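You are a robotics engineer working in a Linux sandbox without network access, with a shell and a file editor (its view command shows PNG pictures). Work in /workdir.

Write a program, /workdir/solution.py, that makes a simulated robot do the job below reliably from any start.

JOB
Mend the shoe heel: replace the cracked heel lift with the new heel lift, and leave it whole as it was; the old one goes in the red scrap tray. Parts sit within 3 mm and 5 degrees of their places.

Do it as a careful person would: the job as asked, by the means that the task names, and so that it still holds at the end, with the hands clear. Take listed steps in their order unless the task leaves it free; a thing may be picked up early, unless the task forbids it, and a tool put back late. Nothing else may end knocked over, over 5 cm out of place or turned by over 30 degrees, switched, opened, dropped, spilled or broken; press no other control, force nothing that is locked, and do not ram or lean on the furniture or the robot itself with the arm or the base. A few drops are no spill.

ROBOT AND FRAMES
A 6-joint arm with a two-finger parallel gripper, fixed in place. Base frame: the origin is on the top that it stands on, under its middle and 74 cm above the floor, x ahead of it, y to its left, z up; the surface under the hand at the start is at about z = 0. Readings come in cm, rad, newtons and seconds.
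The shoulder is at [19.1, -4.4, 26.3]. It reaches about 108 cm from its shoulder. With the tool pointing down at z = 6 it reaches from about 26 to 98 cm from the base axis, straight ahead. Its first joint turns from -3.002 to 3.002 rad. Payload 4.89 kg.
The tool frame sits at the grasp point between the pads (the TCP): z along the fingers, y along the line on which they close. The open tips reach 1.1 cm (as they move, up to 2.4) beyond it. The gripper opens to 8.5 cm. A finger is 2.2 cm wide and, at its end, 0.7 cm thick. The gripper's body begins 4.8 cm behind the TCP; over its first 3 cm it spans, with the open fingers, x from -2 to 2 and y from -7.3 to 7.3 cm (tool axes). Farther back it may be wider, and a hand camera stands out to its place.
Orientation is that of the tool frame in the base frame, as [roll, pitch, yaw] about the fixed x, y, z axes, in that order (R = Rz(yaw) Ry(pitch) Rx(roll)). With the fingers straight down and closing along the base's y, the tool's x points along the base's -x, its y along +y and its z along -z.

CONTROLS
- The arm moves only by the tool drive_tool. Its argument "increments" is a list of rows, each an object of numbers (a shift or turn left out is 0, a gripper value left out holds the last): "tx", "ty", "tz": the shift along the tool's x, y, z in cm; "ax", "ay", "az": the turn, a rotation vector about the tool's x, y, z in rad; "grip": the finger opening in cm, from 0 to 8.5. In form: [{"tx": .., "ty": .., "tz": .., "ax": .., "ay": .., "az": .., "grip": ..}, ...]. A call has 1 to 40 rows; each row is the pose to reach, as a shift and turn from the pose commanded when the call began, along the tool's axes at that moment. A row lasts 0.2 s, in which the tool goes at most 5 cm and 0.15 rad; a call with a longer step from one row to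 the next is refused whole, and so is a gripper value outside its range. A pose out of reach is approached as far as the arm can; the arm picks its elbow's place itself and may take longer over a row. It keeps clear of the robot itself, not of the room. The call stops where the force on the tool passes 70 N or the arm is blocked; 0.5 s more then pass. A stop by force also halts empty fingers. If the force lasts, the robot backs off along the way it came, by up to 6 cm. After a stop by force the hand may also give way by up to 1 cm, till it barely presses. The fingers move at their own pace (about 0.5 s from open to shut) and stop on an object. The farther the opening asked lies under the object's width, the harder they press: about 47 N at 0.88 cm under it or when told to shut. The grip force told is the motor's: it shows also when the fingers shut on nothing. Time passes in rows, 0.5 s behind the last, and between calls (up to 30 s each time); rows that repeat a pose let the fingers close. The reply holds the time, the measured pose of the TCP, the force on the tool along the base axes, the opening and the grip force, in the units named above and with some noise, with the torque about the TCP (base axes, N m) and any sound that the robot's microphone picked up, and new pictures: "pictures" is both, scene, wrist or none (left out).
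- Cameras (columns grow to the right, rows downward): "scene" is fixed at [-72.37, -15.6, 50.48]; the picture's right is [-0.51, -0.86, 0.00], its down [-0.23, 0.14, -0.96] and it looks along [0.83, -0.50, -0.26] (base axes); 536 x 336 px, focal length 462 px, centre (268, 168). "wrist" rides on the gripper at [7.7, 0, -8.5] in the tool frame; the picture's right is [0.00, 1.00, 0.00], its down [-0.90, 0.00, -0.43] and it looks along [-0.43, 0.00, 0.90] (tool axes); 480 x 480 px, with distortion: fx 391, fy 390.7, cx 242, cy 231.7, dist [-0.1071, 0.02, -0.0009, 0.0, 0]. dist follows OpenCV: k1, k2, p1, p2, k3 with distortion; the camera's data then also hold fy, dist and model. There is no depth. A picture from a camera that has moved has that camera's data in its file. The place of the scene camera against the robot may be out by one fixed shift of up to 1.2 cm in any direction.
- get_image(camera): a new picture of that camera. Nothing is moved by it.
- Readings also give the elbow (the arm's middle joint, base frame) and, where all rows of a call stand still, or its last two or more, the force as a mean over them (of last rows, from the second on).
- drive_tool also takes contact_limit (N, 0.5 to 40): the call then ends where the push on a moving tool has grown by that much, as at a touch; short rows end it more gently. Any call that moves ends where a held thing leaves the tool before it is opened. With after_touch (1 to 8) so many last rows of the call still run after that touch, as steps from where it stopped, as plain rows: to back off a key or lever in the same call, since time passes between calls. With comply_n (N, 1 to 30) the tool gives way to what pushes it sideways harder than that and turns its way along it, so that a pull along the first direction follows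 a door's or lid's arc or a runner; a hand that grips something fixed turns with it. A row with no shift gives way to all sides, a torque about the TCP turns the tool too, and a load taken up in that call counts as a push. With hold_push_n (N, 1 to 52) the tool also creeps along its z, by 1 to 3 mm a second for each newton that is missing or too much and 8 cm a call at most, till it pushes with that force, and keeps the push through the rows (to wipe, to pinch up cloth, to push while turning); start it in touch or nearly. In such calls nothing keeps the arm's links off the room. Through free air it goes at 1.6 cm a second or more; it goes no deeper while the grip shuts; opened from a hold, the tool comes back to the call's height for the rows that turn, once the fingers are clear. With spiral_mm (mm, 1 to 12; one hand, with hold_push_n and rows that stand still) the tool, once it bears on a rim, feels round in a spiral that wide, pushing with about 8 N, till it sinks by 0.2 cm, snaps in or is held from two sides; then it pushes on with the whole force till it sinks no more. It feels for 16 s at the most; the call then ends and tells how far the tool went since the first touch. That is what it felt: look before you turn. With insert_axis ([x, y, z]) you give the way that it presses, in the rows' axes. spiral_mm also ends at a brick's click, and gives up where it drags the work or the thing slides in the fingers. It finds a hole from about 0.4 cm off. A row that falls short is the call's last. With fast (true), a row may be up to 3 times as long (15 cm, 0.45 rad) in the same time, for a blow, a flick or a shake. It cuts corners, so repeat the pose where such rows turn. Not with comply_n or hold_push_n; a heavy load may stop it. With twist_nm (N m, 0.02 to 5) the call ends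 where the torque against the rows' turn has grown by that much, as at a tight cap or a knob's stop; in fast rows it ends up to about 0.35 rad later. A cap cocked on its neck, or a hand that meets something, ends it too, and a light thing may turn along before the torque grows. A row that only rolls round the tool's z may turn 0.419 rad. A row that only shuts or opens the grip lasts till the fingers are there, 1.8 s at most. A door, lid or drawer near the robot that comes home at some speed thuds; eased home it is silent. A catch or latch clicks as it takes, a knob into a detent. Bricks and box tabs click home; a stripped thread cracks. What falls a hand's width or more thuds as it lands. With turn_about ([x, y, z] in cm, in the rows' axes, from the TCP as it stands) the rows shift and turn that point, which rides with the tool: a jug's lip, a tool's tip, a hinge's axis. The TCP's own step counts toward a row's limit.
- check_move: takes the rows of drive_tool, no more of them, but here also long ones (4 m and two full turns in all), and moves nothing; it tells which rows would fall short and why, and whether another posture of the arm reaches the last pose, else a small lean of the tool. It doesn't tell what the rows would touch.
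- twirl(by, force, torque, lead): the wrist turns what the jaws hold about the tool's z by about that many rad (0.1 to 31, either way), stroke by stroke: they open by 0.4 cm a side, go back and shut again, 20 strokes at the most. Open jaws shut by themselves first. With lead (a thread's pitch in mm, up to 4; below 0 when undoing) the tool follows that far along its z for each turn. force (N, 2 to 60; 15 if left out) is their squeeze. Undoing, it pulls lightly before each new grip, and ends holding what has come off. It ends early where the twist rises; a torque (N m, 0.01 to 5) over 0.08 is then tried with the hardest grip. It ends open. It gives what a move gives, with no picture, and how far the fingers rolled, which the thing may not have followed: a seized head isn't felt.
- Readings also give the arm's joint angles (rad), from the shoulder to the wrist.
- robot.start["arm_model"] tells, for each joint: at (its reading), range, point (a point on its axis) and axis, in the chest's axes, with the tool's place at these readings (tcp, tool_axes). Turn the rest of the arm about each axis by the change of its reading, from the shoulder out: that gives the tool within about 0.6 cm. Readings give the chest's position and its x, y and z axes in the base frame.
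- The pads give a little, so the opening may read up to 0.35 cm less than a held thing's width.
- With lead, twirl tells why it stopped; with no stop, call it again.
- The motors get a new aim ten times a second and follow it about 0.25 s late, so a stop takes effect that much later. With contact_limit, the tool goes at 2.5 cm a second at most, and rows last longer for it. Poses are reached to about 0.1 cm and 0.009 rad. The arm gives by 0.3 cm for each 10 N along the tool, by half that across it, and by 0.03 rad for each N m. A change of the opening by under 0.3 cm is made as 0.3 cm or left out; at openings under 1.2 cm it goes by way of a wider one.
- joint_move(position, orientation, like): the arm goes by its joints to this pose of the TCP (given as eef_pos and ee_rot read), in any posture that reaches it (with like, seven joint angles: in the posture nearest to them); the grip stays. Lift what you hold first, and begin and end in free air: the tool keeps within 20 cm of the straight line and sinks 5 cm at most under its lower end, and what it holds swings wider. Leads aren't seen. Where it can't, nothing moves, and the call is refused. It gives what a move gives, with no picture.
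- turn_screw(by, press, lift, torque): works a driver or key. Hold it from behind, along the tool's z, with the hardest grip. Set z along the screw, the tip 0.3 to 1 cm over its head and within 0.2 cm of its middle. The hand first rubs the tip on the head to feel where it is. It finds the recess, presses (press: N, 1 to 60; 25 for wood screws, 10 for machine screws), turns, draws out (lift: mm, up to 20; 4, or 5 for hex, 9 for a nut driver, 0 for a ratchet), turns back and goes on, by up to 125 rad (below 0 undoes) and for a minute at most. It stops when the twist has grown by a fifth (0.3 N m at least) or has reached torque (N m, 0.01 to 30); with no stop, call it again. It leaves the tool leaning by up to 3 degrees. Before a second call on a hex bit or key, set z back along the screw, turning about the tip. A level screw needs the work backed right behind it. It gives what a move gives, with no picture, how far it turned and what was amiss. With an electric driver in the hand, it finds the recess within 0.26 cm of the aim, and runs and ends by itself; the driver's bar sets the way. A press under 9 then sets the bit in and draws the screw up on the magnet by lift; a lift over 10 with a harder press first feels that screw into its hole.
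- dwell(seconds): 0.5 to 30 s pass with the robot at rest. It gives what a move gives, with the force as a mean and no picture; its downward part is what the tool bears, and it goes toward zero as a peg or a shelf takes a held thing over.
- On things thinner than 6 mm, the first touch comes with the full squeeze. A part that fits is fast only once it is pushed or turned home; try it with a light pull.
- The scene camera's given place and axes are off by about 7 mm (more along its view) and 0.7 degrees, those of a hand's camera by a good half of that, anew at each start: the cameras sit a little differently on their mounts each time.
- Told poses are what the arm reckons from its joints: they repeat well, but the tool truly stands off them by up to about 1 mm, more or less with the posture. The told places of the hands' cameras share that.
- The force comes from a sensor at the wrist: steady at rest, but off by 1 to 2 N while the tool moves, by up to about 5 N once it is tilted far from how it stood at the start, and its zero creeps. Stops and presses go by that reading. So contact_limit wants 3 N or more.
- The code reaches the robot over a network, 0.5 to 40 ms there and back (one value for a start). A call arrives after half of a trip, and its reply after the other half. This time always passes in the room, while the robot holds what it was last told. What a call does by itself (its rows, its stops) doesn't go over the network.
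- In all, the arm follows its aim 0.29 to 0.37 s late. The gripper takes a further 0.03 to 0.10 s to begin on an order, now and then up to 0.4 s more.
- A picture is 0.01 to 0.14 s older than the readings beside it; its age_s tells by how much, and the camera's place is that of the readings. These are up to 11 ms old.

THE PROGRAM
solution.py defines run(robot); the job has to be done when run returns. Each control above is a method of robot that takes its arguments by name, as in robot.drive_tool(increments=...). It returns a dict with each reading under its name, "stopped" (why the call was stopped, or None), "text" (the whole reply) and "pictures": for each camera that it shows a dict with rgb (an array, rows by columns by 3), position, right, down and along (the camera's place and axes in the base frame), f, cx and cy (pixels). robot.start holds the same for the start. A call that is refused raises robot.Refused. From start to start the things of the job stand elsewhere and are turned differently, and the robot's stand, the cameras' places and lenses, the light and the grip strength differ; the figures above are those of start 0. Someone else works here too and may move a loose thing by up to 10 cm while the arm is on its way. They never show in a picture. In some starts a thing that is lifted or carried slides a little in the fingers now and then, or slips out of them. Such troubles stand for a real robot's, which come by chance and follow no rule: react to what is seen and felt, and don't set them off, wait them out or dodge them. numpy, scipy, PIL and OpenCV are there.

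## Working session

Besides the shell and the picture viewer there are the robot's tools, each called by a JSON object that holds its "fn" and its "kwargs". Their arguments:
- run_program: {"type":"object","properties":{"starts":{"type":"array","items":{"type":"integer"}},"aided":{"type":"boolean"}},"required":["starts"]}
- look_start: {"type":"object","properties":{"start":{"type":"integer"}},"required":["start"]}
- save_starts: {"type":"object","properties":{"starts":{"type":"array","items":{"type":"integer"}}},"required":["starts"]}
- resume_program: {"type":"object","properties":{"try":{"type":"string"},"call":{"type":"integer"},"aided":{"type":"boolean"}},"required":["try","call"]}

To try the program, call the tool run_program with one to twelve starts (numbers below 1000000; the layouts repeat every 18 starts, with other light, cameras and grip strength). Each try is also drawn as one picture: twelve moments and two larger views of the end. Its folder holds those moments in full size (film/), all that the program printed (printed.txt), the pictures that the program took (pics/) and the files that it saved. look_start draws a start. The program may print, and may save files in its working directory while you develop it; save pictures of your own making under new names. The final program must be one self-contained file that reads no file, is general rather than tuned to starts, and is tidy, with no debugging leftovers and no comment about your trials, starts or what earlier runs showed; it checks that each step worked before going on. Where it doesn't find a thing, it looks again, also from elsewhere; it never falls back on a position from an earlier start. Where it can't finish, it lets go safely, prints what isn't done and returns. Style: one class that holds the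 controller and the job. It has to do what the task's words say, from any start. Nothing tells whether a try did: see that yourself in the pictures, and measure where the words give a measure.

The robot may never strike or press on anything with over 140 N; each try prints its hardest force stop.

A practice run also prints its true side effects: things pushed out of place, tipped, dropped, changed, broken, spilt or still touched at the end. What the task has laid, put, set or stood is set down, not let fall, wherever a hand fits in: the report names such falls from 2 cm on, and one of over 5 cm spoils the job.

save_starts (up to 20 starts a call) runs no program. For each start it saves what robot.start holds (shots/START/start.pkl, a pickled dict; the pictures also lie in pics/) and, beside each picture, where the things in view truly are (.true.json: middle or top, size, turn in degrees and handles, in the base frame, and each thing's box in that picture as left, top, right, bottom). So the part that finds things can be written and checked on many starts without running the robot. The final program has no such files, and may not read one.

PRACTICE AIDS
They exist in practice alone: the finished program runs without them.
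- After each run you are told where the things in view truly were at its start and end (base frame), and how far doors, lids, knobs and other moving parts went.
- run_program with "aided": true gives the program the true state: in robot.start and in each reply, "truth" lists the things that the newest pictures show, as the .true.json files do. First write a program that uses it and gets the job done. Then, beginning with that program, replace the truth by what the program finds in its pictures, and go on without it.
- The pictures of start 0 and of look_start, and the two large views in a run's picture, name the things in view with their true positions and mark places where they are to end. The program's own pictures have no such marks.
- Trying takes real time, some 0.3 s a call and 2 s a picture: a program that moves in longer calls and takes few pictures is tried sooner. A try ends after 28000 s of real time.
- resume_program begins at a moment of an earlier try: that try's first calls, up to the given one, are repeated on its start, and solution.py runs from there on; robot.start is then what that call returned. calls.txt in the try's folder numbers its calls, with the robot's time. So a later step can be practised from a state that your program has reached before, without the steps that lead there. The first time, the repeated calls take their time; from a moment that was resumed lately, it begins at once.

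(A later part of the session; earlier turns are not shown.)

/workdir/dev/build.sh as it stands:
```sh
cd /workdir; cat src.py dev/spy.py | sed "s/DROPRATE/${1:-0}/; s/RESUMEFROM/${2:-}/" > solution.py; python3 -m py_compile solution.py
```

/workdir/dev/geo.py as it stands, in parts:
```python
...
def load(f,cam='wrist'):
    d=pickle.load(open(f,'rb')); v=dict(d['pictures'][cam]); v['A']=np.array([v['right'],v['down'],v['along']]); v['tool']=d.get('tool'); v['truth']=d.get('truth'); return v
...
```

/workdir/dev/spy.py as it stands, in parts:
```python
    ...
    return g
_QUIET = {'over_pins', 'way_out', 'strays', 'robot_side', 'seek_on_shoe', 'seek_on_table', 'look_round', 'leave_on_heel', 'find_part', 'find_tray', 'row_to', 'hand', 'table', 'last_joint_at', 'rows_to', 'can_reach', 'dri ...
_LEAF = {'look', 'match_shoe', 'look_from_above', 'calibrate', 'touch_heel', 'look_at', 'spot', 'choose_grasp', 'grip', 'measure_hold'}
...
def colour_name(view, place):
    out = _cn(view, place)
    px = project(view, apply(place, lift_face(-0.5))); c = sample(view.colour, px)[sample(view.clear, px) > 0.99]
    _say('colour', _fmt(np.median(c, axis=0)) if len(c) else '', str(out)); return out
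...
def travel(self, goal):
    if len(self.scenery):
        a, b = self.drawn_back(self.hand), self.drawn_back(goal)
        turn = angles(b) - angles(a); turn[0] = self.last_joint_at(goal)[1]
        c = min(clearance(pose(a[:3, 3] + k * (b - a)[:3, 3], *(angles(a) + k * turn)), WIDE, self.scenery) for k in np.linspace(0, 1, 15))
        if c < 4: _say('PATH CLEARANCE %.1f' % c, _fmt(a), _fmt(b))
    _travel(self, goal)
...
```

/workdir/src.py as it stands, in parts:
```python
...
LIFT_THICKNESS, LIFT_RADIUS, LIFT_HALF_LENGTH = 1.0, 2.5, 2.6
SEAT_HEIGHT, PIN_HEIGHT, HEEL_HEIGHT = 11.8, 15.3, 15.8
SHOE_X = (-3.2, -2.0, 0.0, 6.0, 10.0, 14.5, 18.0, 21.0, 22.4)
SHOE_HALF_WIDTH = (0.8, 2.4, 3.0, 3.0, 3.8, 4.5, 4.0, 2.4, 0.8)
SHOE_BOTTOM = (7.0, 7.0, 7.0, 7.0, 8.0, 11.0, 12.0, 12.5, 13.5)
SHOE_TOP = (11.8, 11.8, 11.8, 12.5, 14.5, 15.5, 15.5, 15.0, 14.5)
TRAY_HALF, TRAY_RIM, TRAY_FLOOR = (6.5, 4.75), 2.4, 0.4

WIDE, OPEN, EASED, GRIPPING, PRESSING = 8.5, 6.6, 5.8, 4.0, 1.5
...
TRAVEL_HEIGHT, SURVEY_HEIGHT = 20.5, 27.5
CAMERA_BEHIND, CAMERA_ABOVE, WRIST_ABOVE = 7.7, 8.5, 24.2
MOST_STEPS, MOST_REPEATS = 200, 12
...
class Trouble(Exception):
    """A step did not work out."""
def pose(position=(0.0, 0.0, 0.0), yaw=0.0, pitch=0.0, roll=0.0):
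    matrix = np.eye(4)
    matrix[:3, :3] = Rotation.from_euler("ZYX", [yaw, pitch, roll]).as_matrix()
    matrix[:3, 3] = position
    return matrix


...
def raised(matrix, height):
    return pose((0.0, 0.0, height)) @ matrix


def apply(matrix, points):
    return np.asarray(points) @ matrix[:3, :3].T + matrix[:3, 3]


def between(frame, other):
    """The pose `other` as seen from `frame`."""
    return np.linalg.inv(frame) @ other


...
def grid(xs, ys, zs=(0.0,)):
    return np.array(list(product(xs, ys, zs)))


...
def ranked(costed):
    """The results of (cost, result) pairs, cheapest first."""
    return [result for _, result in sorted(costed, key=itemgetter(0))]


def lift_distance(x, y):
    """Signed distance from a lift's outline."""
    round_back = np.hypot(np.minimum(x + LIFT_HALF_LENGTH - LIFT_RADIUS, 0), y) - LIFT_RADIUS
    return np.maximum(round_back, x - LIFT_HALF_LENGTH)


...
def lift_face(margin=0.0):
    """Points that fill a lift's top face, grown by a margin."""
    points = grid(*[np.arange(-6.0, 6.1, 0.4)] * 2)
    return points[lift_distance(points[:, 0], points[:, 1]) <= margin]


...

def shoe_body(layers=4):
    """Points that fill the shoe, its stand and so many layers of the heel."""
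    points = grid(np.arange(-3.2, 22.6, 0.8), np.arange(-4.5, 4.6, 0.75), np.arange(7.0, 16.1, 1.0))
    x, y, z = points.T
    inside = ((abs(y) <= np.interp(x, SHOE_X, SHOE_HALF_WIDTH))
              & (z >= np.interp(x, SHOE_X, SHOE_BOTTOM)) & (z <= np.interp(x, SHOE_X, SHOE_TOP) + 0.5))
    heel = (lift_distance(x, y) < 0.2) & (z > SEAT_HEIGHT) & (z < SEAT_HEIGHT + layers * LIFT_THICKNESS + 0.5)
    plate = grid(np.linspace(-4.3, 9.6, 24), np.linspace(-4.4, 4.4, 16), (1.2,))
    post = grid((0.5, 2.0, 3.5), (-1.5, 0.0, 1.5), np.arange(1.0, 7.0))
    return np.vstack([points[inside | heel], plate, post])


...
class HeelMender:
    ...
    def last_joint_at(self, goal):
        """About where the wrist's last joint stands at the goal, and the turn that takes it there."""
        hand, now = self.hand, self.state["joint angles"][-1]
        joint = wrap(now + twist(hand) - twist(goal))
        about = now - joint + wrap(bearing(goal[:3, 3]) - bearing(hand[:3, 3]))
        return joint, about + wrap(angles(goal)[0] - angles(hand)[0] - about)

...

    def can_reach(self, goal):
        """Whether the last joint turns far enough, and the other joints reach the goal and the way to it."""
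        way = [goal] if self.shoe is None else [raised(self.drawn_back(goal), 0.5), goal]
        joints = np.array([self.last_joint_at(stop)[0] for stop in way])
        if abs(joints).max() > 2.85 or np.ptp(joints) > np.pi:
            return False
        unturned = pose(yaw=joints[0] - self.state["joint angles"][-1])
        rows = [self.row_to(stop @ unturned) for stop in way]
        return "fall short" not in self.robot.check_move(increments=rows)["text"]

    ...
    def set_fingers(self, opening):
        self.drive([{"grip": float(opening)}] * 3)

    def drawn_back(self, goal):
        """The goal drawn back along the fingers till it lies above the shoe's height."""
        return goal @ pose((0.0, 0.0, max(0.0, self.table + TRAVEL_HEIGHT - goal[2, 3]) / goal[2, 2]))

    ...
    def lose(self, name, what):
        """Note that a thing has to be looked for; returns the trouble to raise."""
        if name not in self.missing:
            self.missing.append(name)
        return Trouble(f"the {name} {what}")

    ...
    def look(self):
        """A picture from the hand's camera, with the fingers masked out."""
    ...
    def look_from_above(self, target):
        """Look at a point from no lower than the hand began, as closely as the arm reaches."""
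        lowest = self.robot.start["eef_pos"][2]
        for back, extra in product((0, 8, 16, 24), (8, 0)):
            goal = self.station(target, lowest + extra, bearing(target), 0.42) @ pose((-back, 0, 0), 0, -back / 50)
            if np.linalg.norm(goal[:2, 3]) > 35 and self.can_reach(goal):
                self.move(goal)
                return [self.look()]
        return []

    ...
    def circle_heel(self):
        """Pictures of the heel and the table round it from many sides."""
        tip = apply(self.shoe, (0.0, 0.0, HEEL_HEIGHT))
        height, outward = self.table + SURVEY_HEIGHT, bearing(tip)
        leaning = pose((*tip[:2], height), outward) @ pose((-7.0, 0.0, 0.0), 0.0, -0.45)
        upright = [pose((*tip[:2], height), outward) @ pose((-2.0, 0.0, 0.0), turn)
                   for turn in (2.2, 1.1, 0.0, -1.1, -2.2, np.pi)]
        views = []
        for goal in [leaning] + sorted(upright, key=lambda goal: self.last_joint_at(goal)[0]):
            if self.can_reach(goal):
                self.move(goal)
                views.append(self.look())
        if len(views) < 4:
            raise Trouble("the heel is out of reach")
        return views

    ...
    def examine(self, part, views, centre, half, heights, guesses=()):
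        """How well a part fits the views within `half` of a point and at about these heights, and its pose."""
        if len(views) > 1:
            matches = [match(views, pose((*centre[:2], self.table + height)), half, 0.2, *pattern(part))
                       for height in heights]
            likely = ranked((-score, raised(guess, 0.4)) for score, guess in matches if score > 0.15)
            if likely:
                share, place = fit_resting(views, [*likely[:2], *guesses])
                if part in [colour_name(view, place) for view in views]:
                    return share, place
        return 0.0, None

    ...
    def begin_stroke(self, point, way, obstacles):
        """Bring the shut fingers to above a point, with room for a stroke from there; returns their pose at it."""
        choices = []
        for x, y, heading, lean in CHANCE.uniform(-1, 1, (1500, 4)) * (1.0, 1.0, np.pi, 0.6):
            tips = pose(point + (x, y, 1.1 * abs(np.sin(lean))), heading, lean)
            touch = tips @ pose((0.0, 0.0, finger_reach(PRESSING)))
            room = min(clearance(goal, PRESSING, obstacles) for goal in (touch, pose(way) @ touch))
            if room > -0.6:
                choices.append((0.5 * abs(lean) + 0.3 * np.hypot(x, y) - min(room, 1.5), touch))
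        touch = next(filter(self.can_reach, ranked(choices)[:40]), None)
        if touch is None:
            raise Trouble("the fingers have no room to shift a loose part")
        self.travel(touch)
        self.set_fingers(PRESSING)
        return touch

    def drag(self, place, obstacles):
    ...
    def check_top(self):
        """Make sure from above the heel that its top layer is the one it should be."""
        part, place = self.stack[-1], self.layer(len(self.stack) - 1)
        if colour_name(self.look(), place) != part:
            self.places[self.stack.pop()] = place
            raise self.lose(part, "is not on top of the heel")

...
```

```bash
cd /workdir; F='colour|look_at|spot\(|examine|sight| check |locate'; echo 69; grep -vE "$F" runs/026_start69/log.txt | awk '$1>50' | head -32 | cut -c1-170; grep -E "passed its|hand's way|PATH" runs/026_start69/log.txt | cut -c1-200
```

```text
69
 52    83 take_off RAISED Trouble('the rubber heel tip left the fingers')
 57    88      TRUTH black rubber heel tip S[1.94 -0.08 16.11|-9.1 -0.0 -0.0] tilt 21
 63    96    rest (view57, view60, view63) -> (0.52, S[1.97 0.08 14.58|82.4 5.9 -31.6])
 89   145    rest (view81, view85, view89) -> (0.60, S[-1.80 1.82 0.98|89.1 -9.7 2.3])
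 89   145 place S[-1.80 1.82 1.00|89.1 0.0 -0.0] ['cracked heel lift', 'pale heel lift', 'dark heel lift']
 89   145 take_off()
 92   168 take_off RAISED Trouble('the dark heel lift is not on top of the heel')
102   179    rest (view96, view99, view102) -> (0.61, S[0.04 -0.03 14.85|-7.9 -0.0 0.0])
135   234    rest (view129, view132, view135) -> (0.62, S[4.02 0.08 13.69|6.6 -75.2 -14.1])
135   234 place S[4.02 0.08 13.69|6.6 -75.2 -14.1] ['cracked heel lift', 'pale heel lift']
135   234 pick_up(dark heel lift)
135   234  choose_grasp(dark heel lift) -> None 
135   234  topple(S[4.02 0.08 13.69|6.6 -75.2 -14.1], arr(4102, 3))
135   234   begin_stroke([ 67.97 -33.24  28.69], [-5.58 -4.23 -0.  ], arr(4102, 3))
138   264   begin_stroke -> S[-0.53 0.53 17.16|-45.6 0.8 -0.0] (2.9s)
139   266      * drive_tool S[-0.52 0.50 18.18|-45.5 0.8 0.3] F [0.5, 0.1, 1.5] w 1.43 0.0 ['stopped in row 7: the force on the tool changed by as much as was aske']
139   266  topple RAISED Trouble("something was in the hand's way")
139   266 pick_up RAISED Trouble("something was in the hand's way")
144   271      TRUTH black rubber heel tip S[2.08 -0.08 15.81|-6.1 -0.0 -0.0] tilt 0
150   279    rest (view144, view147, view150) -> (0.70, S[0.02 -0.03 14.78|0.1 0.0 -0.0])
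316   487    rest (view310, view313, view316) -> (0.65, S[0.02 -0.03 14.78|0.8 0.0 0.0])
491   712    rest (view485, view488, view491) -> (0.73, S[0.03 0.01 14.79|0.7 0.0 -0.0])
668   914    rest (view662, view665, view668) -> (0.72, S[0.02 -0.01 14.81|0.7 0.0 -0.0])
845  1115    rest (view839, view842, view845) -> (0.75, S[0.02 -0.01 14.79|0.7 0.0 -0.0])
1022  1322    rest (view1016, view1019, view1022) -> (0.68, S[0.02 -0.01 14.79|0.6 0.0 -0.0])
1058  1375    rest (view1052, view1055, view1058) -> (0.76, S[-0.02 -0.06 14.81|-6.2 -0.0 -0.0])
1070  1392    rest (view1064, view1067, view1070) -> (0.60, S[-1.81 20.39 -5.58|-87.1 0.0 0.0])
1188  1546    rest (view1182, view1185, view1188) -> (0.72, S[0.01 -0.01 14.82|0.6 0.0 -0.0])
1224  1600    rest (view1218, view1221, view1224) -> (0.75, S[-0.02 -0.05 14.82|-6.0 -0.0 -0.0])
1236  1620    rest (view1230, view1233, view1236) -> (0.64, S[-1.73 17.80 2.33|-87.2 0.0 -0.0])
1409  1772    rest (view1403, view1406, view1409) -> (0.71, S[0.01 -0.02 14.80|-0.5 0.0 -0.0])
1446  1814    rest (view1440, view1443, view1446) -> (0.60, S[3.48 -0.04 12.69|-173.4 -83.2 -17.2])
139   266  topple RAISED Trouble("something was in the hand's way")
139   266 pick_up RAISED Trouble("something was in the hand's way")
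1450  1846  topple RAISED Trouble("something was in the hand's way")
1450  1846 pick_up RAISED Trouble("something was in the hand's way")
1767  2247      * drive_tool S[50.36 -35.02 19.85|172.2 5.8 -5.4] F [0.5, 1.6, -0.2] w 8.51 0.0 ['stopped in row 40: the force on the tool passed its limit at 76 N (the']
1767  2247   look_at RAISED Trouble("something was in the hand's way")
1767  2247  sight RAISED Trouble("something was in the hand's way")
1767  2247 locate RAISED Trouble("something was in the hand's way")
```

```bash
cd /workdir; F='colour|look_at|spot\(|examine|sight| check |locate'; echo 59; grep -vE "$F" runs/026_start59/log.txt | grep -B9 "take RAISED.*hand's way" | cut -c1-170; echo 62;  grep -E "TRUTH black|stroke|did not get|\* drive| place " runs/026_start62/log.txt | awk '$1>330' | cut -c1-140 | head -48
```

```text
59
62
433   444 place S[-0.36 -1.72 15.45|16.7 -0.0 -88.7] []
433   444   begin_stroke([ 70.27 -40.83  30.35], [-6.17  3.31 -0.  ], arr(4044, 3))
436   453   begin_stroke -> S[-1.66 2.56 18.95|109.9 -2.1 -0.0] (2.9s)
461   509 place S[-6.26 -7.03 1.76|17.8 9.5 -6.9] []
479   554      * drive_tool S[-11.75 6.07 2.58|-0.2 -14.7 0.1] F [0.6, 0.0, 1.1] w 5.0 42.8 ['stopped in row 16: the force on the tool chang
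502   601      * drive_tool S[17.05 -9.92 3.50|89.9 0.1 0.2] F [0.2, 0.8, -0.2] w 5.0 42.5 ['stopped in row 11: the force on the tool change
508   609 place S[17.14 -10.70 2.40|179.9 0.0 -0.0] []
518   623 place S[17.11 -10.56 1.39|90.1 -0.0 -0.0] []
530   662      * drive_tool S[0.81 -0.01 14.20|0.1 1.0 0.1] F [0.2, 0.3, 0.4] w 5.0 42.7 ['stopped in row 32: the force on the tool changed 
545   696      * drive_tool S[0.63 0.01 15.19|-0.0 -0.9 0.0] F [0.4, 0.8, 0.3] w 5.0 43.1 ['stopped in row 26: the force on the tool changed
560   738      * drive_tool S[0.74 0.03 16.14|0.1 0.8 0.3] F [0.4, 1.1, 0.2] w 5.0 42.9 ['stopped in row 19: the force on the tool changed b
563   741    begin_stroke([ 69.83 -42.49  14.9 ], [3.54 3.54 0.  ], arr(3945, 3))
599   741    begin_stroke RAISED Trouble('the fingers have no room to shift a loose part')
609   758 place S[-2.36 1.24 1.00|180.0 0.0 -0.0] ['new heel lift', 'pale heel lift', 'dark heel lift']
609   758    begin_stroke([ 69.77 -39.35  14.9 ], [2.5  4.33 0.  ], arr(3945, 3))
612   784    begin_stroke -> S[-3.72 1.34 3.67|-3.7 -31.9 0.0] (2.4s)
614   796       * drive_tool S[-4.23 1.41 3.87|-3.6 -31.8 -0.1] F [1.6, -1.0, 0.9] w 1.51 0.3 ['stopped in row 21: the force on the tool cha
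615   801       * drive_tool S[-7.82 0.16 2.65|-3.8 -32.4 0.3] F [-4.5, -7.4, 13.6] w 1.51 0.1 []
616   805     * drive_tool S[-18.87 0.68 19.60|-3.8 -31.6 0.3] F [1.2, -1.3, -0.5] w 1.51 0.0 ['out of reach, approached as far as the arm c
617   806     * drive_tool S[-18.88 0.56 19.79|-3.8 -31.6 0.3] F [1.3, -1.3, -0.5] w 1.51 0.1 ['out of reach, approached as far as the arm c
618   806     * drive_tool S[-18.86 0.52 19.88|-3.6 -32.0 0.5] F [1.4, -1.4, -0.2] w 1.51 0.1 ['out of reach, approached as far as the arm c
619   807     * drive_tool S[-18.87 0.51 19.97|-3.6 -32.0 0.5] F [1.3, -1.3, -0.5] w 1.51 0.1 ['out of reach, approached as far as the arm c
619   807 locate RAISED Trouble('the hand did not get where it should')
624   811      * drive_tool S[-19.07 0.41 20.45|-3.9 -32.0 1.2] F [1.3, -1.3, -0.7] w 8.52 0.1 ['out of reach, approached as far as the arm 
646   853 place S[-1.86 1.86 1.00|89.8 -0.0 -0.0] ['new heel lift', 'pale heel lift', 'dark heel lift']
646   853    begin_stroke([ 69.85 -40.14  14.9 ], [3.54 3.54 0.  ], arr(3945, 3))
649   877    begin_stroke -> S[-3.38 1.34 3.65|-1.3 -34.1 0.0] (2.1s)
651   890       * drive_tool S[-3.92 1.26 3.86|-1.2 -34.3 -0.2] F [1.5, -0.7, 0.1] w 1.51 0.0 ['stopped in row 21: the force on the tool cha
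652   894       * drive_tool S[-7.40 1.42 2.65|-1.3 -35.0 -0.0] F [-5.8, -7.4, 14.2] w 1.51 0.1 []
653   898     * drive_tool S[-18.76 1.44 18.22|-1.2 -34.1 0.2] F [1.2, -1.0, -0.5] w 1.51 0.0 ['out of reach, approached as far as the arm c
654   898     * drive_tool S[-18.74 1.34 18.48|-1.2 -34.1 0.2] F [1.2, -1.2, -0.7] w 1.51 0.2 ['out of reach, approached as far as the arm c
655   899     * drive_tool S[-18.84 1.36 18.67|-1.5 -34.2 0.7] F [1.2, -1.1, -0.7] w 1.51 0.0 ['out of reach, approached as far as the arm c
656   900     * drive_tool S[-18.85 1.27 18.90|-1.5 -34.1 0.8] F [1.3, -1.2, -0.7] w 1.51 0.0 ['out of reach, approached as far as the arm c
656   900 locate RAISED Trouble('the hand did not get where it should')
657   901     * drive_tool S[-19.06 1.15 19.06|-1.5 -34.1 0.8] F [1.7, -1.0, -0.8] w 1.51 0.1 ['out of reach, approached as far as the arm c
658   902     * drive_tool S[-19.12 1.11 19.35|-1.0 -34.1 0.9] F [1.3, -1.1, -0.7] w 1.51 0.1 ['out of reach, approached as far as the arm c
659   903     * drive_tool S[-19.22 1.05 19.46|-1.0 -34.1 0.9] F [1.0, -1.3, -0.4] w 1.51 0.1 ['out of reach, approached as far as the arm c
660   903     * drive_tool S[-19.30 0.96 19.68|-1.8 -34.1 1.6] F [1.2, -1.2, -0.5] w 1.51 0.0 ['out of reach, approached as far as the arm c
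660   903 locate RAISED Trouble('the hand did not get where it should')
661   904     * drive_tool S[-19.47 0.85 19.98|-1.8 -34.0 1.8] F [1.5, -1.0, -1.0] w 1.51 0.1 ['out of reach, approached as far as the arm c
662   905     * drive_tool S[-19.55 0.83 20.09|-1.8 -33.9 1.9] F [1.6, -1.4, -1.0] w 1.51 0.1 ['out of reach, approached as far as the arm c
663   906     * drive_tool S[-19.54 0.81 20.23|-1.8 -33.9 2.0] F [1.7, -1.5, -1.0] w 1.51 0.2 ['out of reach, approached as far as the arm c
664   907     * drive_tool S[-19.67 0.71 20.32|-1.8 -33.9 2.0] F [1.2, -1.4, -0.5] w 1.51 0.0 ['out of reach, approached as far as the arm c
667   910      * drive_tool S[-18.50 2.28 20.27|-6.5 -25.2 1.9] F [0.7, -0.6, -0.3] w 8.52 0.1 ['out of reach, approached as far as the arm 
689   954 place S[-1.67 1.95 1.00|179.8 0.0 -0.0] ['new heel lift', 'pale heel lift', 'dark heel lift']
689   954    begin_stroke([ 69.78 -40.35  14.9 ], [2.5  4.33 0.  ], arr(3945, 3))
696   978    begin_stroke -> S[-3.92 2.10 3.65|1.1 -34.1 0.0] (2.4s)
698   991       * drive_tool S[-4.40 2.05 3.86|0.9 -34.1 0.1] F [1.5, -0.9, 0.2] w 1.51 0.1 ['stopped in row 21: the force on the tool chang
```

```bash
cd /workdir; F='colour|look_at|spot\(|examine|sight| check |locate'; grep -vE "$F" runs/026_start59/log.txt | grep -m1 -A16 "INJECTED DROP dark" | cut -c1-170; echo; grep -B3 "did not get" runs/026_start58/log.txt | head -5| cut -c1-200; echo; awk '$1>=1755 && $1<=1767' runs/026_start69/log.txt | cut -c1-150 | tail -8; grep "TRUTH black" runs/026_start62/log.txt | cut -c1-110; python3 - <<'E'
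import cv2,glob,numpy as np
f=sorted(glob.glob('/workdir/runs/026_start69/film/*.png'),key=lambda s:int(s.split('/')[-1][:2]))
v=sorted(glob.glob('/workdir/runs/026_start69/v*.pkl'),key=lambda s:int(s.split('/v')[-1][:-4]))
import pickle
ims=[cv2.resize(pickle.load(open(x,'rb'))['pictures']['wrist']['rgb'][...,::-1],(336,336)) for x in v if 1750<int(x.split('/v')[-1][:-4])<1768][-2:]
cv2.imwrite('/workdir/view/f.png',np.hstack([cv2.resize(cv2.imread(f[0]),(536,336))]+ims))
E
```

```text
 86   148  INJECTED DROP dark heel lift S[1.54 -1.04 19.70|-0.1 0.0 0.3]
 87   150     * drive_tool S[1.54 -1.04 19.69|-0.1 0.0 0.3] F [0.3, 0.0, -0.6] w 5.84 0.0 ['heard: thud']
 88   151 take_off RAISED Trouble('the dark heel lift left the fingers')
 93   156      TRUTH pale heel lift S[-0.03 0.04 13.87|1.1 0.0 0.0] tilt 0
 93   156      TRUTH dark heel lift S[10.02 -33.95 1.06|-70.9 0.0 -0.0] tilt 180
 93   156      TRUTH cracked heel lift S[-0.03 0.04 12.87|1.1 0.0 0.0] tilt 0
202   269      * drive_tool S[47.66 -7.82 20.53|140.9 -0.2 -0.2] F [0.1, -0.4, 0.3] w 8.51 0.0 ['stopped in row 14: the arm was blocked (forearm on something outside);']
308   392      * drive_tool S[47.31 1.87 20.61|165.8 -0.1 -0.0] F [0.1, 0.0, 0.5] w 8.51 0.1 ['stopped in row 15: the arm was blocked (forearm on something outside);']
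416   501    rest (view406, view411, view416) -> (0.37, S[-15.90 26.03 2.62|-10.3 6.0 -58.6])
440   542    rest (view434, view437, view440) -> (0.55, S[18.60 26.08 -0.20|12.3 16.1 -58.3])
452   580    rest (view446, view449, view452) -> (0.96, S[10.05 -34.01 0.97|-70.6 0.0 -0.0])
452   580 place S[10.05 -34.01 1.00|-70.6 0.0 -0.0] ['cracked heel lift', 'pale heel lift']
452   580 take_off()
457   591  grip(pale heel lift, S[0.00 -0.00 13.80|-0.0 0.0 0.0]) -> None 
457   591  in_hand B[-0.70 0.00 -1.47|0.0 -0.1 0.0] hand S[0.71 -0.02 15.26|0.1 0.1 0.3]
459   595  INJECTED DROP pale heel lift S[0.90 -2.80 18.67|0.1 0.2 -0.4]
460   596     * drive_tool S[0.90 -2.80 18.66|0.1 0.2 -0.4] F [0.8, -0.5, 0.0] w 5.84 0.1 ['heard: thud']

174   292      * drive_tool S[-41.63 -2.72 20.48|-31.1 -0.2 0.0] F [0.0, 0.6, -0.9] w 8.51 0.0 ['out of reach, approached as far as the arm can: row 1 (row 1: the arm ']
175   292      * drive_tool S[-41.63 -2.72 20.48|-31.1 -0.2 0.0] F [0.1, 1.0, -0.9] w 8.51 0.0 ['out of reach, approached as far as the arm can: row 1 (row 1: the arm ']
176   293      * drive_tool S[-41.63 -2.72 20.48|-31.1 -0.2 0.0] F [0.2, 0.7, -1.1] w 8.51 0.1 ['out of reach, approached as far as the arm can: row 1 (row 1: the arm ']
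176   293   look_at RAISED Trouble('the hand did not get where it should')
176   293  sight RAISED Trouble('the hand did not get where it should')

1763  2238   check  row 1, 2 (row 1: the arm would meet the robot's body; short by 7.5 cm an
1764  2238   check  row 1, 2 (row 1: the arm would meet the robot's body; short by 3.2 cm an
1765  2238   check  row 1, 2 (row 1: the arm would meet the robot's body; short by 6.1 cm an
1767  2247      * drive_tool S[50.36 -35.02 19.85|172.2 5.8 -5.4] F [0.5, 1.6, -0.2] w 8.51 0.0 ['stopped in row 40: the force on the tool passed its 
1767  2247   look_at RAISED Trouble("something was in the hand's way")
1767  2247  sight RAISED Trouble("something was in the hand's way")
1767  2247 locate RAISED Trouble("something was in the hand's way")
1767  2247 locate(dark heel lift)
  5     5      TRUTH black rubber heel tip B[67.20 -40.20 29.80|-135.0 0.0 0.0] tilt 0
 58    86      TRUTH black rubber heel tip S[2.20 -19.72 1.10|96.9 -0.0 -0.0] tilt 0
879  1403      TRUTH black rubber heel tip S[0.05 0.02 16.01|-0.1 -0.0 0.0] tilt 0
894  1428     TRUTH black rubber heel tip S[0.05 0.02 15.91|-0.1 -0.0 0.0] tilt 0
```

View /workdir/view/f.png

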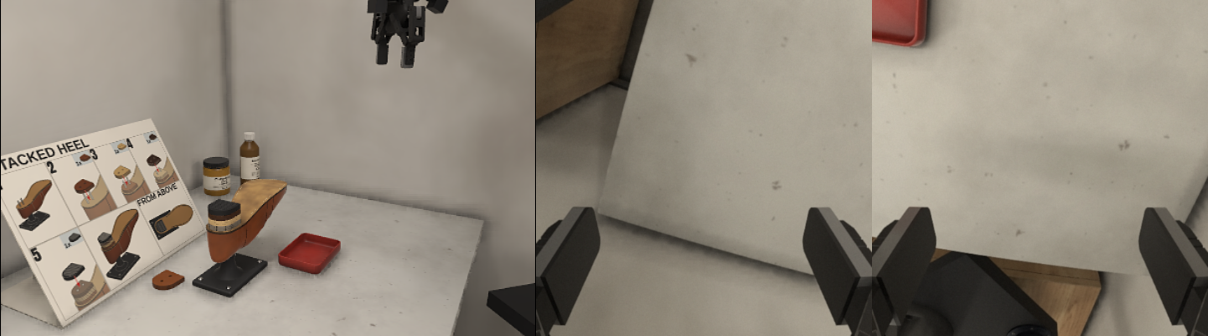

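```bash
cd /workdir; python3 - <<'E'
s=open('src.py').read()
def rep(a,b,n=1):
    global s
    assert s.count(a)==n,(a,s.count(a))
    s=s.replace(a,b)
rep('''TRAY_HALF, TRAY_RIM''','''PLATE_X, PLATE_HALF_WIDTH, PLATE_TOP = (-4.3, 9.6), 4.4, 1.2
TRAY_HALF, TRAY_RIM''')
rep('''CAMERA_BEHIND, CAMERA''','''OFF_BASE, PAST_TOE = 34.0, 12.0
CAMERA_BEHIND, CAMERA''')
rep('''def shoe_body(layers=4):
    """Points that fill the shoe, its stand and so many layers of the heel."""
    points = grid(np.arange(-3.2, 22.6, 0.8), np.arange(-4.5, 4.6, 0.75), np.arange(7.0, 16.1, 1.0))
    x, y, z = points.T
    inside = ((abs(y) <= np.interp(x, SHOE_X, SHOE_HALF_WIDTH))
              & (z >= np.interp(x, SHOE_X, SHOE_BOTTOM)) & (z <= np.interp(x, SHOE_X, SHOE_TOP) + 0.5))
    heel = (lift_distance(x, y) < 0.2) & (z > SEAT_HEIGHT) & (z < SEAT_HEIGHT + layers * LIFT_THICKNESS + 0.5)
    plate = grid(np.linspace(-4.3, 9.6, 24), np.linspace(-4.4, 4.4, 16), (1.2,))
    post = grid((0.5, 2.0, 3.5), (-1.5, 0.0, 1.5), np.arange(1.0, 7.0))
    return np.vstack([points[inside | heel], plate, post])
''','''def in_shoe(points, layers, margin):
    """Which points lie in the shoe or in so many layers of its heel, with the tops raised by a margin."""
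    x, y, z = points.T
    top = np.where(lift_distance(x, y) < 0.2, SEAT_HEIGHT + layers * LIFT_THICKNESS, np.interp(x, SHOE_X, SHOE_TOP))
    half_width = np.interp(x, SHOE_X, SHOE_HALF_WIDTH, left=-1, right=-1)
    return (abs(y) <= half_width) & (z >= np.interp(x, SHOE_X, SHOE_BOTTOM)) & (z <= top + margin)


def shoe_body(layers=4):
    """Points that fill the shoe, its stand and so many layers of the heel."""
    points = grid(np.linspace(SHOE_X[0], SHOE_X[-1], 33), np.arange(-4.5, 4.6, 0.75), np.arange(7.0, 16.1, 1.0))
    plate = grid(np.linspace(*PLATE_X, 24), np.linspace(-1, 1, 16) * PLATE_HALF_WIDTH, (PLATE_TOP,))
    post = grid((0.5, 2.0, 3.5), (-1.5, 0.0, 1.5), np.arange(1.0, 7.0))
    return np.vstack([points[in_shoe(points, layers, 0.5)], plate, post])


def is_sunk(lift, layers):
    """Whether a lift at this pose in the shoe's frame would stick in the table, the stand or the shoe."""
    points = apply(lift, lift_face(-0.3) - (0.0, 0.0, 0.3))
    x, y, z = points.T
    on_plate = (PLATE_X[0] < x) & (x < PLATE_X[1]) & (abs(y) < PLATE_HALF_WIDTH)
    return np.mean((z < PLATE_TOP * on_plate) | in_shoe(points, layers, -0.3)) > 0.15
''')
rep('''        """Whether the last joint turns far enough, and the other joints reach the goal and the way to it."""
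        way = [goal] if self.shoe is None else [raised(self.drawn_back(goal), 0.5), goal]
        joints = np.array([self.last_joint_at(stop)[0] for stop in way])
        if abs(joints).max() > 2.85 or np.ptp(joints) > np.pi:
''','''        """Whether the goal and the way to it lie within bounds and within the range of every joint."""
        way = [goal] if self.shoe is None else [raised(self.drawn_back(goal), 0.5), goal]
        joints = np.array([self.last_joint_at(stop)[0] for stop in way])
        if abs(joints).max() > 2.85 or np.ptp(joints) > np.pi or not self.in_bounds(way[0]):
''')
rep('''    def can_reach(self, goal):
''','''    def in_bounds(self, goal):
        """Whether the wrist keeps off the robot's base and near the work, away from the room behind it."""
        wrist = goal @ pose((0.0, 0.0, WRIST_ABOVE))
        near = self.shoe is None or between(self.shoe, wrist)[0, 3] < SHOE_X[-1] + PAST_TOE
        return near and np.linalg.norm(wrist[:2, 3]) > OFF_BASE

    def can_reach(self, goal):
''')
rep("if np.linalg.norm(goal[:2, 3]) > 35 and self.can_reach(goal):","if self.can_reach(goal):")
rep('''                if part in [colour_name(view, place) for view in views]:
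''','''                sunk = is_sunk(between(self.shoe, place), len(self.stack))
                if not sunk and part in [colour_name(view, place) for view in views]:
''')
rep('''        touch = next(filter(self.can_reach, ranked(choices)[:40]), None)
        if touch is None:
            raise Trouble("the fingers have no room to shift a loose part")
        self.travel(touch)
        self.set_fingers(PRESSING)
        return touch
''','''        for touch in ranked(choices)[:60]:
            if self.can_reach(touch) and self.can_reach(pose(way) @ touch):
                self.travel(touch)
                self.set_fingers(PRESSING)
                return touch
        raise Trouble("the fingers have no room to shift a loose part")
''')
rep('''        if colour_name(self.look(), place) != part:
            self.places[self.stack.pop()] = place
''','''        seen = colour_name(self.look(), place)
        if seen in self.places:
            self.places[seen] = place
            raise self.lose(seen, "lies on the heel")
        if seen != part:
            self.places[self.stack.pop()] = place
''')
open('src.py','w').write(s)
d=open('dev/spy.py').read()
d=d.replace("_QUIET = {","_QUIET = {'in_bounds', ")
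open('dev/spy.py','w').write(d)
E
python3 - <<'E'
import sys; sys.path.insert(0,'/workdir'); sys.path.insert(0,'/workdir/dev')
import src, src_v4, numpy as np
from src import *
for n in range(5):
    a,b=src.shoe_body(n),src_v4.shoe_body(n); A={tuple(p) for p in a.round(2).tolist()}; B={tuple(p) for p in b.round(2).tolist()}
    print(n,len(a),len(b),sorted(A-B)[:4],sorted(B-A)[:6])
r=np.radians
for p,n in [((-1.8,1.82,.98,89,-9.7,2.3),3),((-2.36,1.24,1,180,0,0),3),((5.53,6.33,1.67,100,14,3),1),((0,0,12.8,0,0,0),0),((0,0,15.8,0,0,0),3),((2,0,15.8,0,0,0),3),((4.02,.08,13.69,6.6,-75,-14),2),((-4.75,-12.3,2.6,-52,0,-89),2),((7,2,2.2,0,0,0),2),((-.36,-1.72,15.45,16.7,0,-88.7),1),((13,0,16.2,0,-10,0),1)]:
    print(p,is_sunk(pose(p[:3],*r(p[3:])),n))
E
grep -h TRUTH runs/0*/log.txt | grep "S\[" | sed 's/.*TRUTH //' | awk '{s=$0; sub(/.*S\[/,"",s); split(s,a,/[ |]/); if (a[3]>10 && (a[1]>1.0)) print}' | sort -u | cut -c1-80 | head
```

```text
0 2038 2029 [(8.0, -3.0, 14.0), (8.0, -2.25, 14.0), (8.0, -1.5, 14.0), (8.0, -0.75, 14.0)] []
1 2081 2072 [(8.0, -3.0, 14.0), (8.0, -2.25, 14.0), (8.0, -1.5, 14.0), (8.0, -0.75, 14.0)] []
2 2124 2115 [(8.0, -3.0, 14.0), (8.0, -2.25, 14.0), (8.0, -1.5, 14.0), (8.0, -0.75, 14.0)] []
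3 2167 2158 [(8.0, -3.0, 14.0), (8.0, -2.25, 14.0), (8.0, -1.5, 14.0), (8.0, -0.75, 14.0)] []
4 2210 2201 [(8.0, -3.0, 14.0), (8.0, -2.25, 14.0), (8.0, -1.5, 14.0), (8.0, -0.75, 14.0)] []
(-1.8, 1.82, 0.98, 89, -9.7, 2.3) True
(-2.36, 1.24, 1, 180, 0, 0) True
(5.53, 6.33, 1.67, 100, 14, 3) False
(0, 0, 12.8, 0, 0, 0) False
(0, 0, 15.8, 0, 0, 0) False
(2, 0, 15.8, 0, 0, 0) False
(4.02, 0.08, 13.69, 6.6, -75, -14) False
(-4.75, -12.3, 2.6, -52, 0, -89) False
(7, 2, 2.2, 0, 0, 0) False
(-0.36, -1.72, 15.45, 16.7, 0, -88.7) False
(13, 0, 16.2, 0, -10, 0) False
black rubber heel tip S[1.93 -2.03 15.96|-1.0 -0.0 0.0] tilt 12
black rubber heel tip S[1.94 -0.08 16.11|-9.1 -0.0 -0.0] tilt 21
black rubber heel tip S[2.08 -0.08 15.81|-6.1 -0.0 -0.0] tilt 0
black rubber heel tip S[3.14 -1.01 15.01|-1.1 -0.0 -0.0] tilt 68
black rubber heel tip S[5.26 -0.73 13.51|-179.1 0.0 0.0] tilt 164
black rubber heel tip S[5.34 -0.80 13.51|-179.1 0.0 0.0] tilt 164
black rubber heel tip S[5.34 -0.80 13.51|179.9 0.0 0.0] tilt 164
cracked heel lift S[2.64 -0.34 14.96|-5.0 -0.0 0.0] tilt 86
cracked heel lift S[4.05 -0.48 13.36|177.0 0.0 -0.0] tilt 169
heel cement jar S[40.94 31.08 10.09|-19.9 -0.0 0.0] tilt 0
```

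```bash
cd /workdir; sh dev/build.sh -2
```

```text
(no output)
```

{"fn": "run_program", "kwargs": {"starts": [63,64,65,66,67,70], "aided": true}}

```text
start 63: the program ran to its end; ended at 767 s after 405 calls; force stops 0; side effects: none; picture: runs/027_start63/film.png
truly, at the start (base frame, cm): new heel lift middle [63.1, -36.2, 14.5], turned -179.0 degrees; pale heel lift middle [67.2, -47.2, 27.3], turned -135.0 degrees; dark heel lift middle [67.2, -47.2, 28.3], turned -135.0 degrees; black rubber heel tip middle [67.2, -47.2, 29.3], turned -135.0 degrees; cracked heel lift middle [67.2, -47.2, 26.3], turned -135.0 degrees; heel scrap top [47.7, -51.9, 14.4], turned -135.0 degrees; red scrap tray middle [47.7, -51.9, 15.2], turned -135.0 degrees
truly, at the end (base frame, cm): new heel lift middle [67.2, -47.2, 26.3], turned -135.0 degrees; pale heel lift middle [67.2, -47.2, 27.3], turned -135.0 degrees; dark heel lift middle [67.2, -47.2, 28.3], turned -135.0 degrees; black rubber heel tip middle [67.2, -47.2, 29.3], turned -135.0 degrees; cracked heel lift middle [47.7, -51.8, 14.9], turned -45.0 degrees; heel scrap top [47.7, -51.9, 14.4], turned -135.0 degrees; red scrap tray middle [47.7, -51.9, 15.2], turned -135.0 degrees; leaflet middle [83.6, -66.6, 27.3], turned -130.0 degrees
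Setback: the rubber heel tip left the fingers.
Setback: the dark heel lift left the fingers.
Setback: the pale heel lift left the fingers.
Setback: the pale heel lift could not be gripped where it lay.
Setback: the cracked heel lift left the fingers.
Setback: the new heel lift is not where it was.
Setback: the pale heel lift is not where it was.
The heel is mended and the cracked lift lies in the scrap tray.

start 64: the program ran to its end; ended at 3260 s after 2356 calls; force stops 0; side effects: none; picture: runs/027_start64/film.png
truly, at the start (base frame, cm): new heel lift middle [69.6, 29.2, 14.5], turned -30.0 degrees; pale heel lift middle [75.9, 14.1, 27.3], turned -90.0 degrees; dark heel lift middle [75.9, 14.1, 28.3], turned -90.0 degrees; black rubber heel tip middle [75.9, 14.1, 29.3], turned -90.0 degrees; cracked heel lift middle [75.9, 14.1, 26.3], turned -90.0 degrees; heel scrap top [65.4, -3.0, 14.4], turned -90.0 degrees
truly, at the end (base frame, cm): new heel lift middle [69.6, 29.2, 14.5], turned -30.0 degrees; pale heel lift middle [75.9, 14.0, 27.3], turned -89.0 degrees; dark heel lift middle [75.9, 14.1, 28.3], turned -88.0 degrees; black rubber heel tip middle [75.1, 10.7, 28.5], turned -89.0 degrees; cracked heel lift middle [75.9, 14.1, 26.3], turned -90.0 degrees; heel scrap top [65.4, -3.0, 14.4], turned -90.0 degrees; red scrap tray middle [65.4, -3.0, 15.2], turned -90.0 degrees; leaflet middle [95.1, 5.0, 27.3], turned -96.0 degrees
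Setback: the rubber heel tip left the fingers.
Setback: the rubber heel tip could not be gripped where it lay.
Setback: the rubber heel tip is not where it was.
Setback: the hand did not get where it should.
Setback: the fingers have no room to shift a loose part.
Setback: the fingers have no room to shift a loose part.
Setback: the rubber heel tip could not be gripped where it lay.
Setback: the fingers have no room to shift a loose part.
Setback: the fingers have no room to shift a loose part.
Setback: the rubber heel tip could not be gripped where it lay.
Setback: the fingers have no room to shift a loose part.
Setback: the fingers have no room to shift a loose part.
Setback: the fingers have no room to shift a loose part.
Setback: the fingers have no room to shift a loose part.
Setback: the fingers have no room to shift a loose part.
Setback: the rubber heel tip could not be gripped where it lay.
Setback: the rubber heel tip could not be gripped where it lay.
Setback: the fingers have no room to shift a loose part.
Setback: the fingers have no room to shift a loose part.
Setback: the rubber heel tip was not found.
Setback: the fingers have no room to shift a loose part.
Not done: putting the cracked heel lift in the scrap tray.
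Not done: building the heel on the new heel lift.
Not done: pressing the rubber heel tip home and checking the heel.

start 65: the program ran to its end; ended at 1295 s after 730 calls; force stops 0; side effects: none; picture: runs/027_start65/film.png
truly, at the start (base frame, cm): new heel lift middle [22.8, -54.2, 0.5], turned 164.0 degrees; pale heel lift middle [25.9, -65.9, 13.3], turned -90.0 degrees; dark heel lift middle [25.9, -65.9, 14.3], turned -90.0 degrees; black rubber heel tip middle [25.9, -65.9, 15.3], turned -90.0 degrees; cracked heel lift middle [25.9, -65.9, 12.3], turned -90.0 degrees; heel scrap top [15.4, -83.0, 0.4], turned -90.0 degrees; letter o type middle [16.3, -32.7, 2.0], turned -90.0 degrees; letter e type middle [21.7, -32.7, 2.0], turned -90.0 degrees; letter s type middle [27.1, -32.7, 2.0], turned -90.0 degrees; red scrap tray middle [15.4, -83.0, 1.2], turned -90.0 degrees; letter m type middle [16.3, -27.3, 2.0], turned -90.0 degrees; type board middle [24.4, -30.0, 0.6], turned -90.0 degrees; letter d type middle [21.7, -27.3, 2.0], turned -90.0 degrees; blank type space middle [27.1, -27.3, 1.8], turned -90.0 degrees
truly, at the end (base frame, cm): new heel lift middle [25.9, -65.9, 12.3], turned -90.0 degrees; pale heel lift middle [25.9, -65.9, 13.3], turned -90.0 degrees; dark heel lift middle [25.9, -65.9, 14.3], turned -90.0 degrees; black rubber heel tip middle [25.9, -65.9, 15.3], turned -90.0 degrees; cracked heel lift middle [15.3, -83.1, 0.9], turned -30.0 degrees; heel scrap top [15.4, -83.0, 0.4], turned -90.0 degrees; red scrap tray middle [15.4, -83.0, 1.2], turned -90.0 degrees; leaflet middle [49.8, -73.3, 13.3], turned -84.0 degrees; sole oil bottle middle [50.9, -116.0, 8.5], turned -87.0 degrees
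Setback: the rubber heel tip left the fingers.
Setback: the dark heel lift left the fingers.
Setback: the pale heel lift left the fingers.
Setback: the cracked heel lift left the fingers.
Setback: the new heel lift is not where it was.
Setback: the dark heel lift is not where it was.
Setback: the rubber heel tip did not go on the pins.
Setback: the rubber heel tip did not go on the pins.
Setback: the hand did not get where it should.
Setback: the rubber heel tip could not be gripped where it lay.
Setback: the hand did not get where it should.
Setback: the rubber heel tip could not be gripped where it lay.
Setback: the rubber heel tip did not snap home.
The heel is mended and the cracked lift lies in the scrap tray.

start 66: the program ran to its end; ended at 610 s after 335 calls; force stops 0; side effects: none; picture: runs/027_start66/film.png
truly, at the start (base frame, cm): new heel lift middle [71.7, -27.0, 14.5], turned -114.0 degrees; pale heel lift middle [70.7, -43.7, 27.3], turned -135.0 degrees; dark heel lift middle [70.7, -43.7, 28.3], turned -135.0 degrees; black rubber heel tip middle [70.7, -43.7, 29.3], turned -135.0 degrees; cracked heel lift middle [70.7, -43.7, 26.3], turned -135.0 degrees; heel scrap top [51.2, -48.4, 14.4], turned -135.0 degrees
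truly, at the end (base frame, cm): new heel lift middle [70.7, -43.6, 26.3], turned -135.0 degrees; pale heel lift middle [70.7, -43.7, 27.3], turned -135.0 degrees; dark heel lift middle [70.7, -43.7, 28.3], turned -135.0 degrees; black rubber heel tip middle [70.7, -43.7, 29.3], turned -135.0 degrees; cracked heel lift middle [51.1, -48.5, 14.9], turned -75.0 degrees; heel scrap top [51.2, -48.4, 14.4], turned -135.0 degrees; red scrap tray middle [51.2, -48.4, 15.2], turned -135.0 degrees; leaflet middle [81.6, -62.7, 27.3], turned -138.0 degrees
Setback: the rubber heel tip left the fingers.
Setback: the dark heel lift left the fingers.
Setback: the pale heel lift left the fingers.
Setback: the cracked heel lift left the fingers.
The heel is mended and the cracked lift lies in the scrap tray.

start 67: the program ran to its end; ended at 1103 s after 824 calls; force stops 0; side effects: none; picture: runs/027_start67/film.png
truly, at the start (base frame, cm): new heel lift middle [55.6, 12.5, 0.5], turned -121.0 degrees; pale heel lift middle [75.9, 25.9, 13.3], turned 0.0 degrees; dark heel lift middle [75.9, 25.9, 14.3], turned 0.0 degrees; black rubber heel tip middle [75.9, 25.9, 15.3], turned 0.0 degrees; cracked heel lift middle [75.9, 25.9, 12.3], turned 0.0 degrees; heel scrap top [75.2, 14.1, 0.4], turned -17.0 degrees
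truly, at the end (base frame, cm): new heel lift middle [75.9, 25.9, 12.3], turned 3.0 degrees; pale heel lift middle [75.9, 25.9, 13.3], turned 0.0 degrees; dark heel lift middle [75.9, 25.9, 14.3], turned 0.0 degrees; black rubber heel tip middle [75.9, 25.9, 15.3], turned 0.0 degrees; cracked heel lift middle [75.2, 14.0, 0.9], turned 75.0 degrees; heel scrap top [75.2, 14.0, 0.4], turned -17.0 degrees; red scrap tray middle [75.2, 14.0, 1.2], turned -17.0 degrees; leaflet middle [71.7, 47.5, 13.3], turned 14.0 degrees; letter e type middle [42.7, 21.7, 2.0], turned 0.0 degrees
Setback: the rubber heel tip left the fingers.
Setback: the dark heel lift left the fingers.
Setback: the pale heel lift left the fingers.
Setback: something was in the hand's way.
Setback: the cracked heel lift left the fingers.
Setback: the pale heel lift could not be gripped where it lay.
Setback: the dark heel lift was not gripped.
The heel is mended and the cracked lift lies in the scrap tray.

start 70: the program ran to its end; ended at 1090 s after 599 calls; force stops 0; side effects: none; picture: runs/027_start70/film.png
truly, at the start (base frame, cm): new heel lift middle [63.8, -27.1, 14.5], turned 35.0 degrees; pale heel lift middle [70.7, -50.8, 27.3], turned -135.0 degrees; dark heel lift middle [70.7, -50.8, 28.3], turned -135.0 degrees; black rubber heel tip middle [70.7, -50.8, 29.3], turned -135.0 degrees; cracked heel lift middle [70.7, -50.8, 26.3], turned -135.0 degrees; heel scrap top [64.6, -42.4, 14.4], turned 33.0 degrees
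truly, at the end (base frame, cm): new heel lift middle [70.7, -50.8, 26.3], turned -135.0 degrees; pale heel lift middle [70.7, -50.8, 27.3], turned -135.0 degrees; dark heel lift middle [70.8, -50.8, 28.3], turned -135.0 degrees; black rubber heel tip middle [70.7, -50.8, 29.3], turned -135.0 degrees; cracked heel lift middle [64.6, -42.3, 14.9], turned -57.0 degrees; heel scrap top [64.5, -42.3, 14.4], turned 33.0 degrees; red scrap tray middle [64.5, -42.3, 15.2], turned 33.0 degrees; leaflet middle [84.6, -68.6, 27.3], turned -147.0 degrees; letter o type middle [87.4, -20.5, 16.0], turned -135.0 degrees; letter e type middle [91.2, -24.3, 16.0], turned -135.0 degrees; letter s type middle [95.0, -28.1, 16.0], turned -135.0 degrees
Setback: the rubber heel tip left the fingers.
Setback: the rubber heel tip could not be gripped where it lay.
Setback: the dark heel lift left the fingers.
Setback: the pale heel lift left the fingers.
Setback: the cracked heel lift left the fingers.
Setback: the pale heel lift left the fingers.
Setback: the rubber heel tip is not where it was.
The heel is mended and the cracked lift lies in the scrap tray.
```

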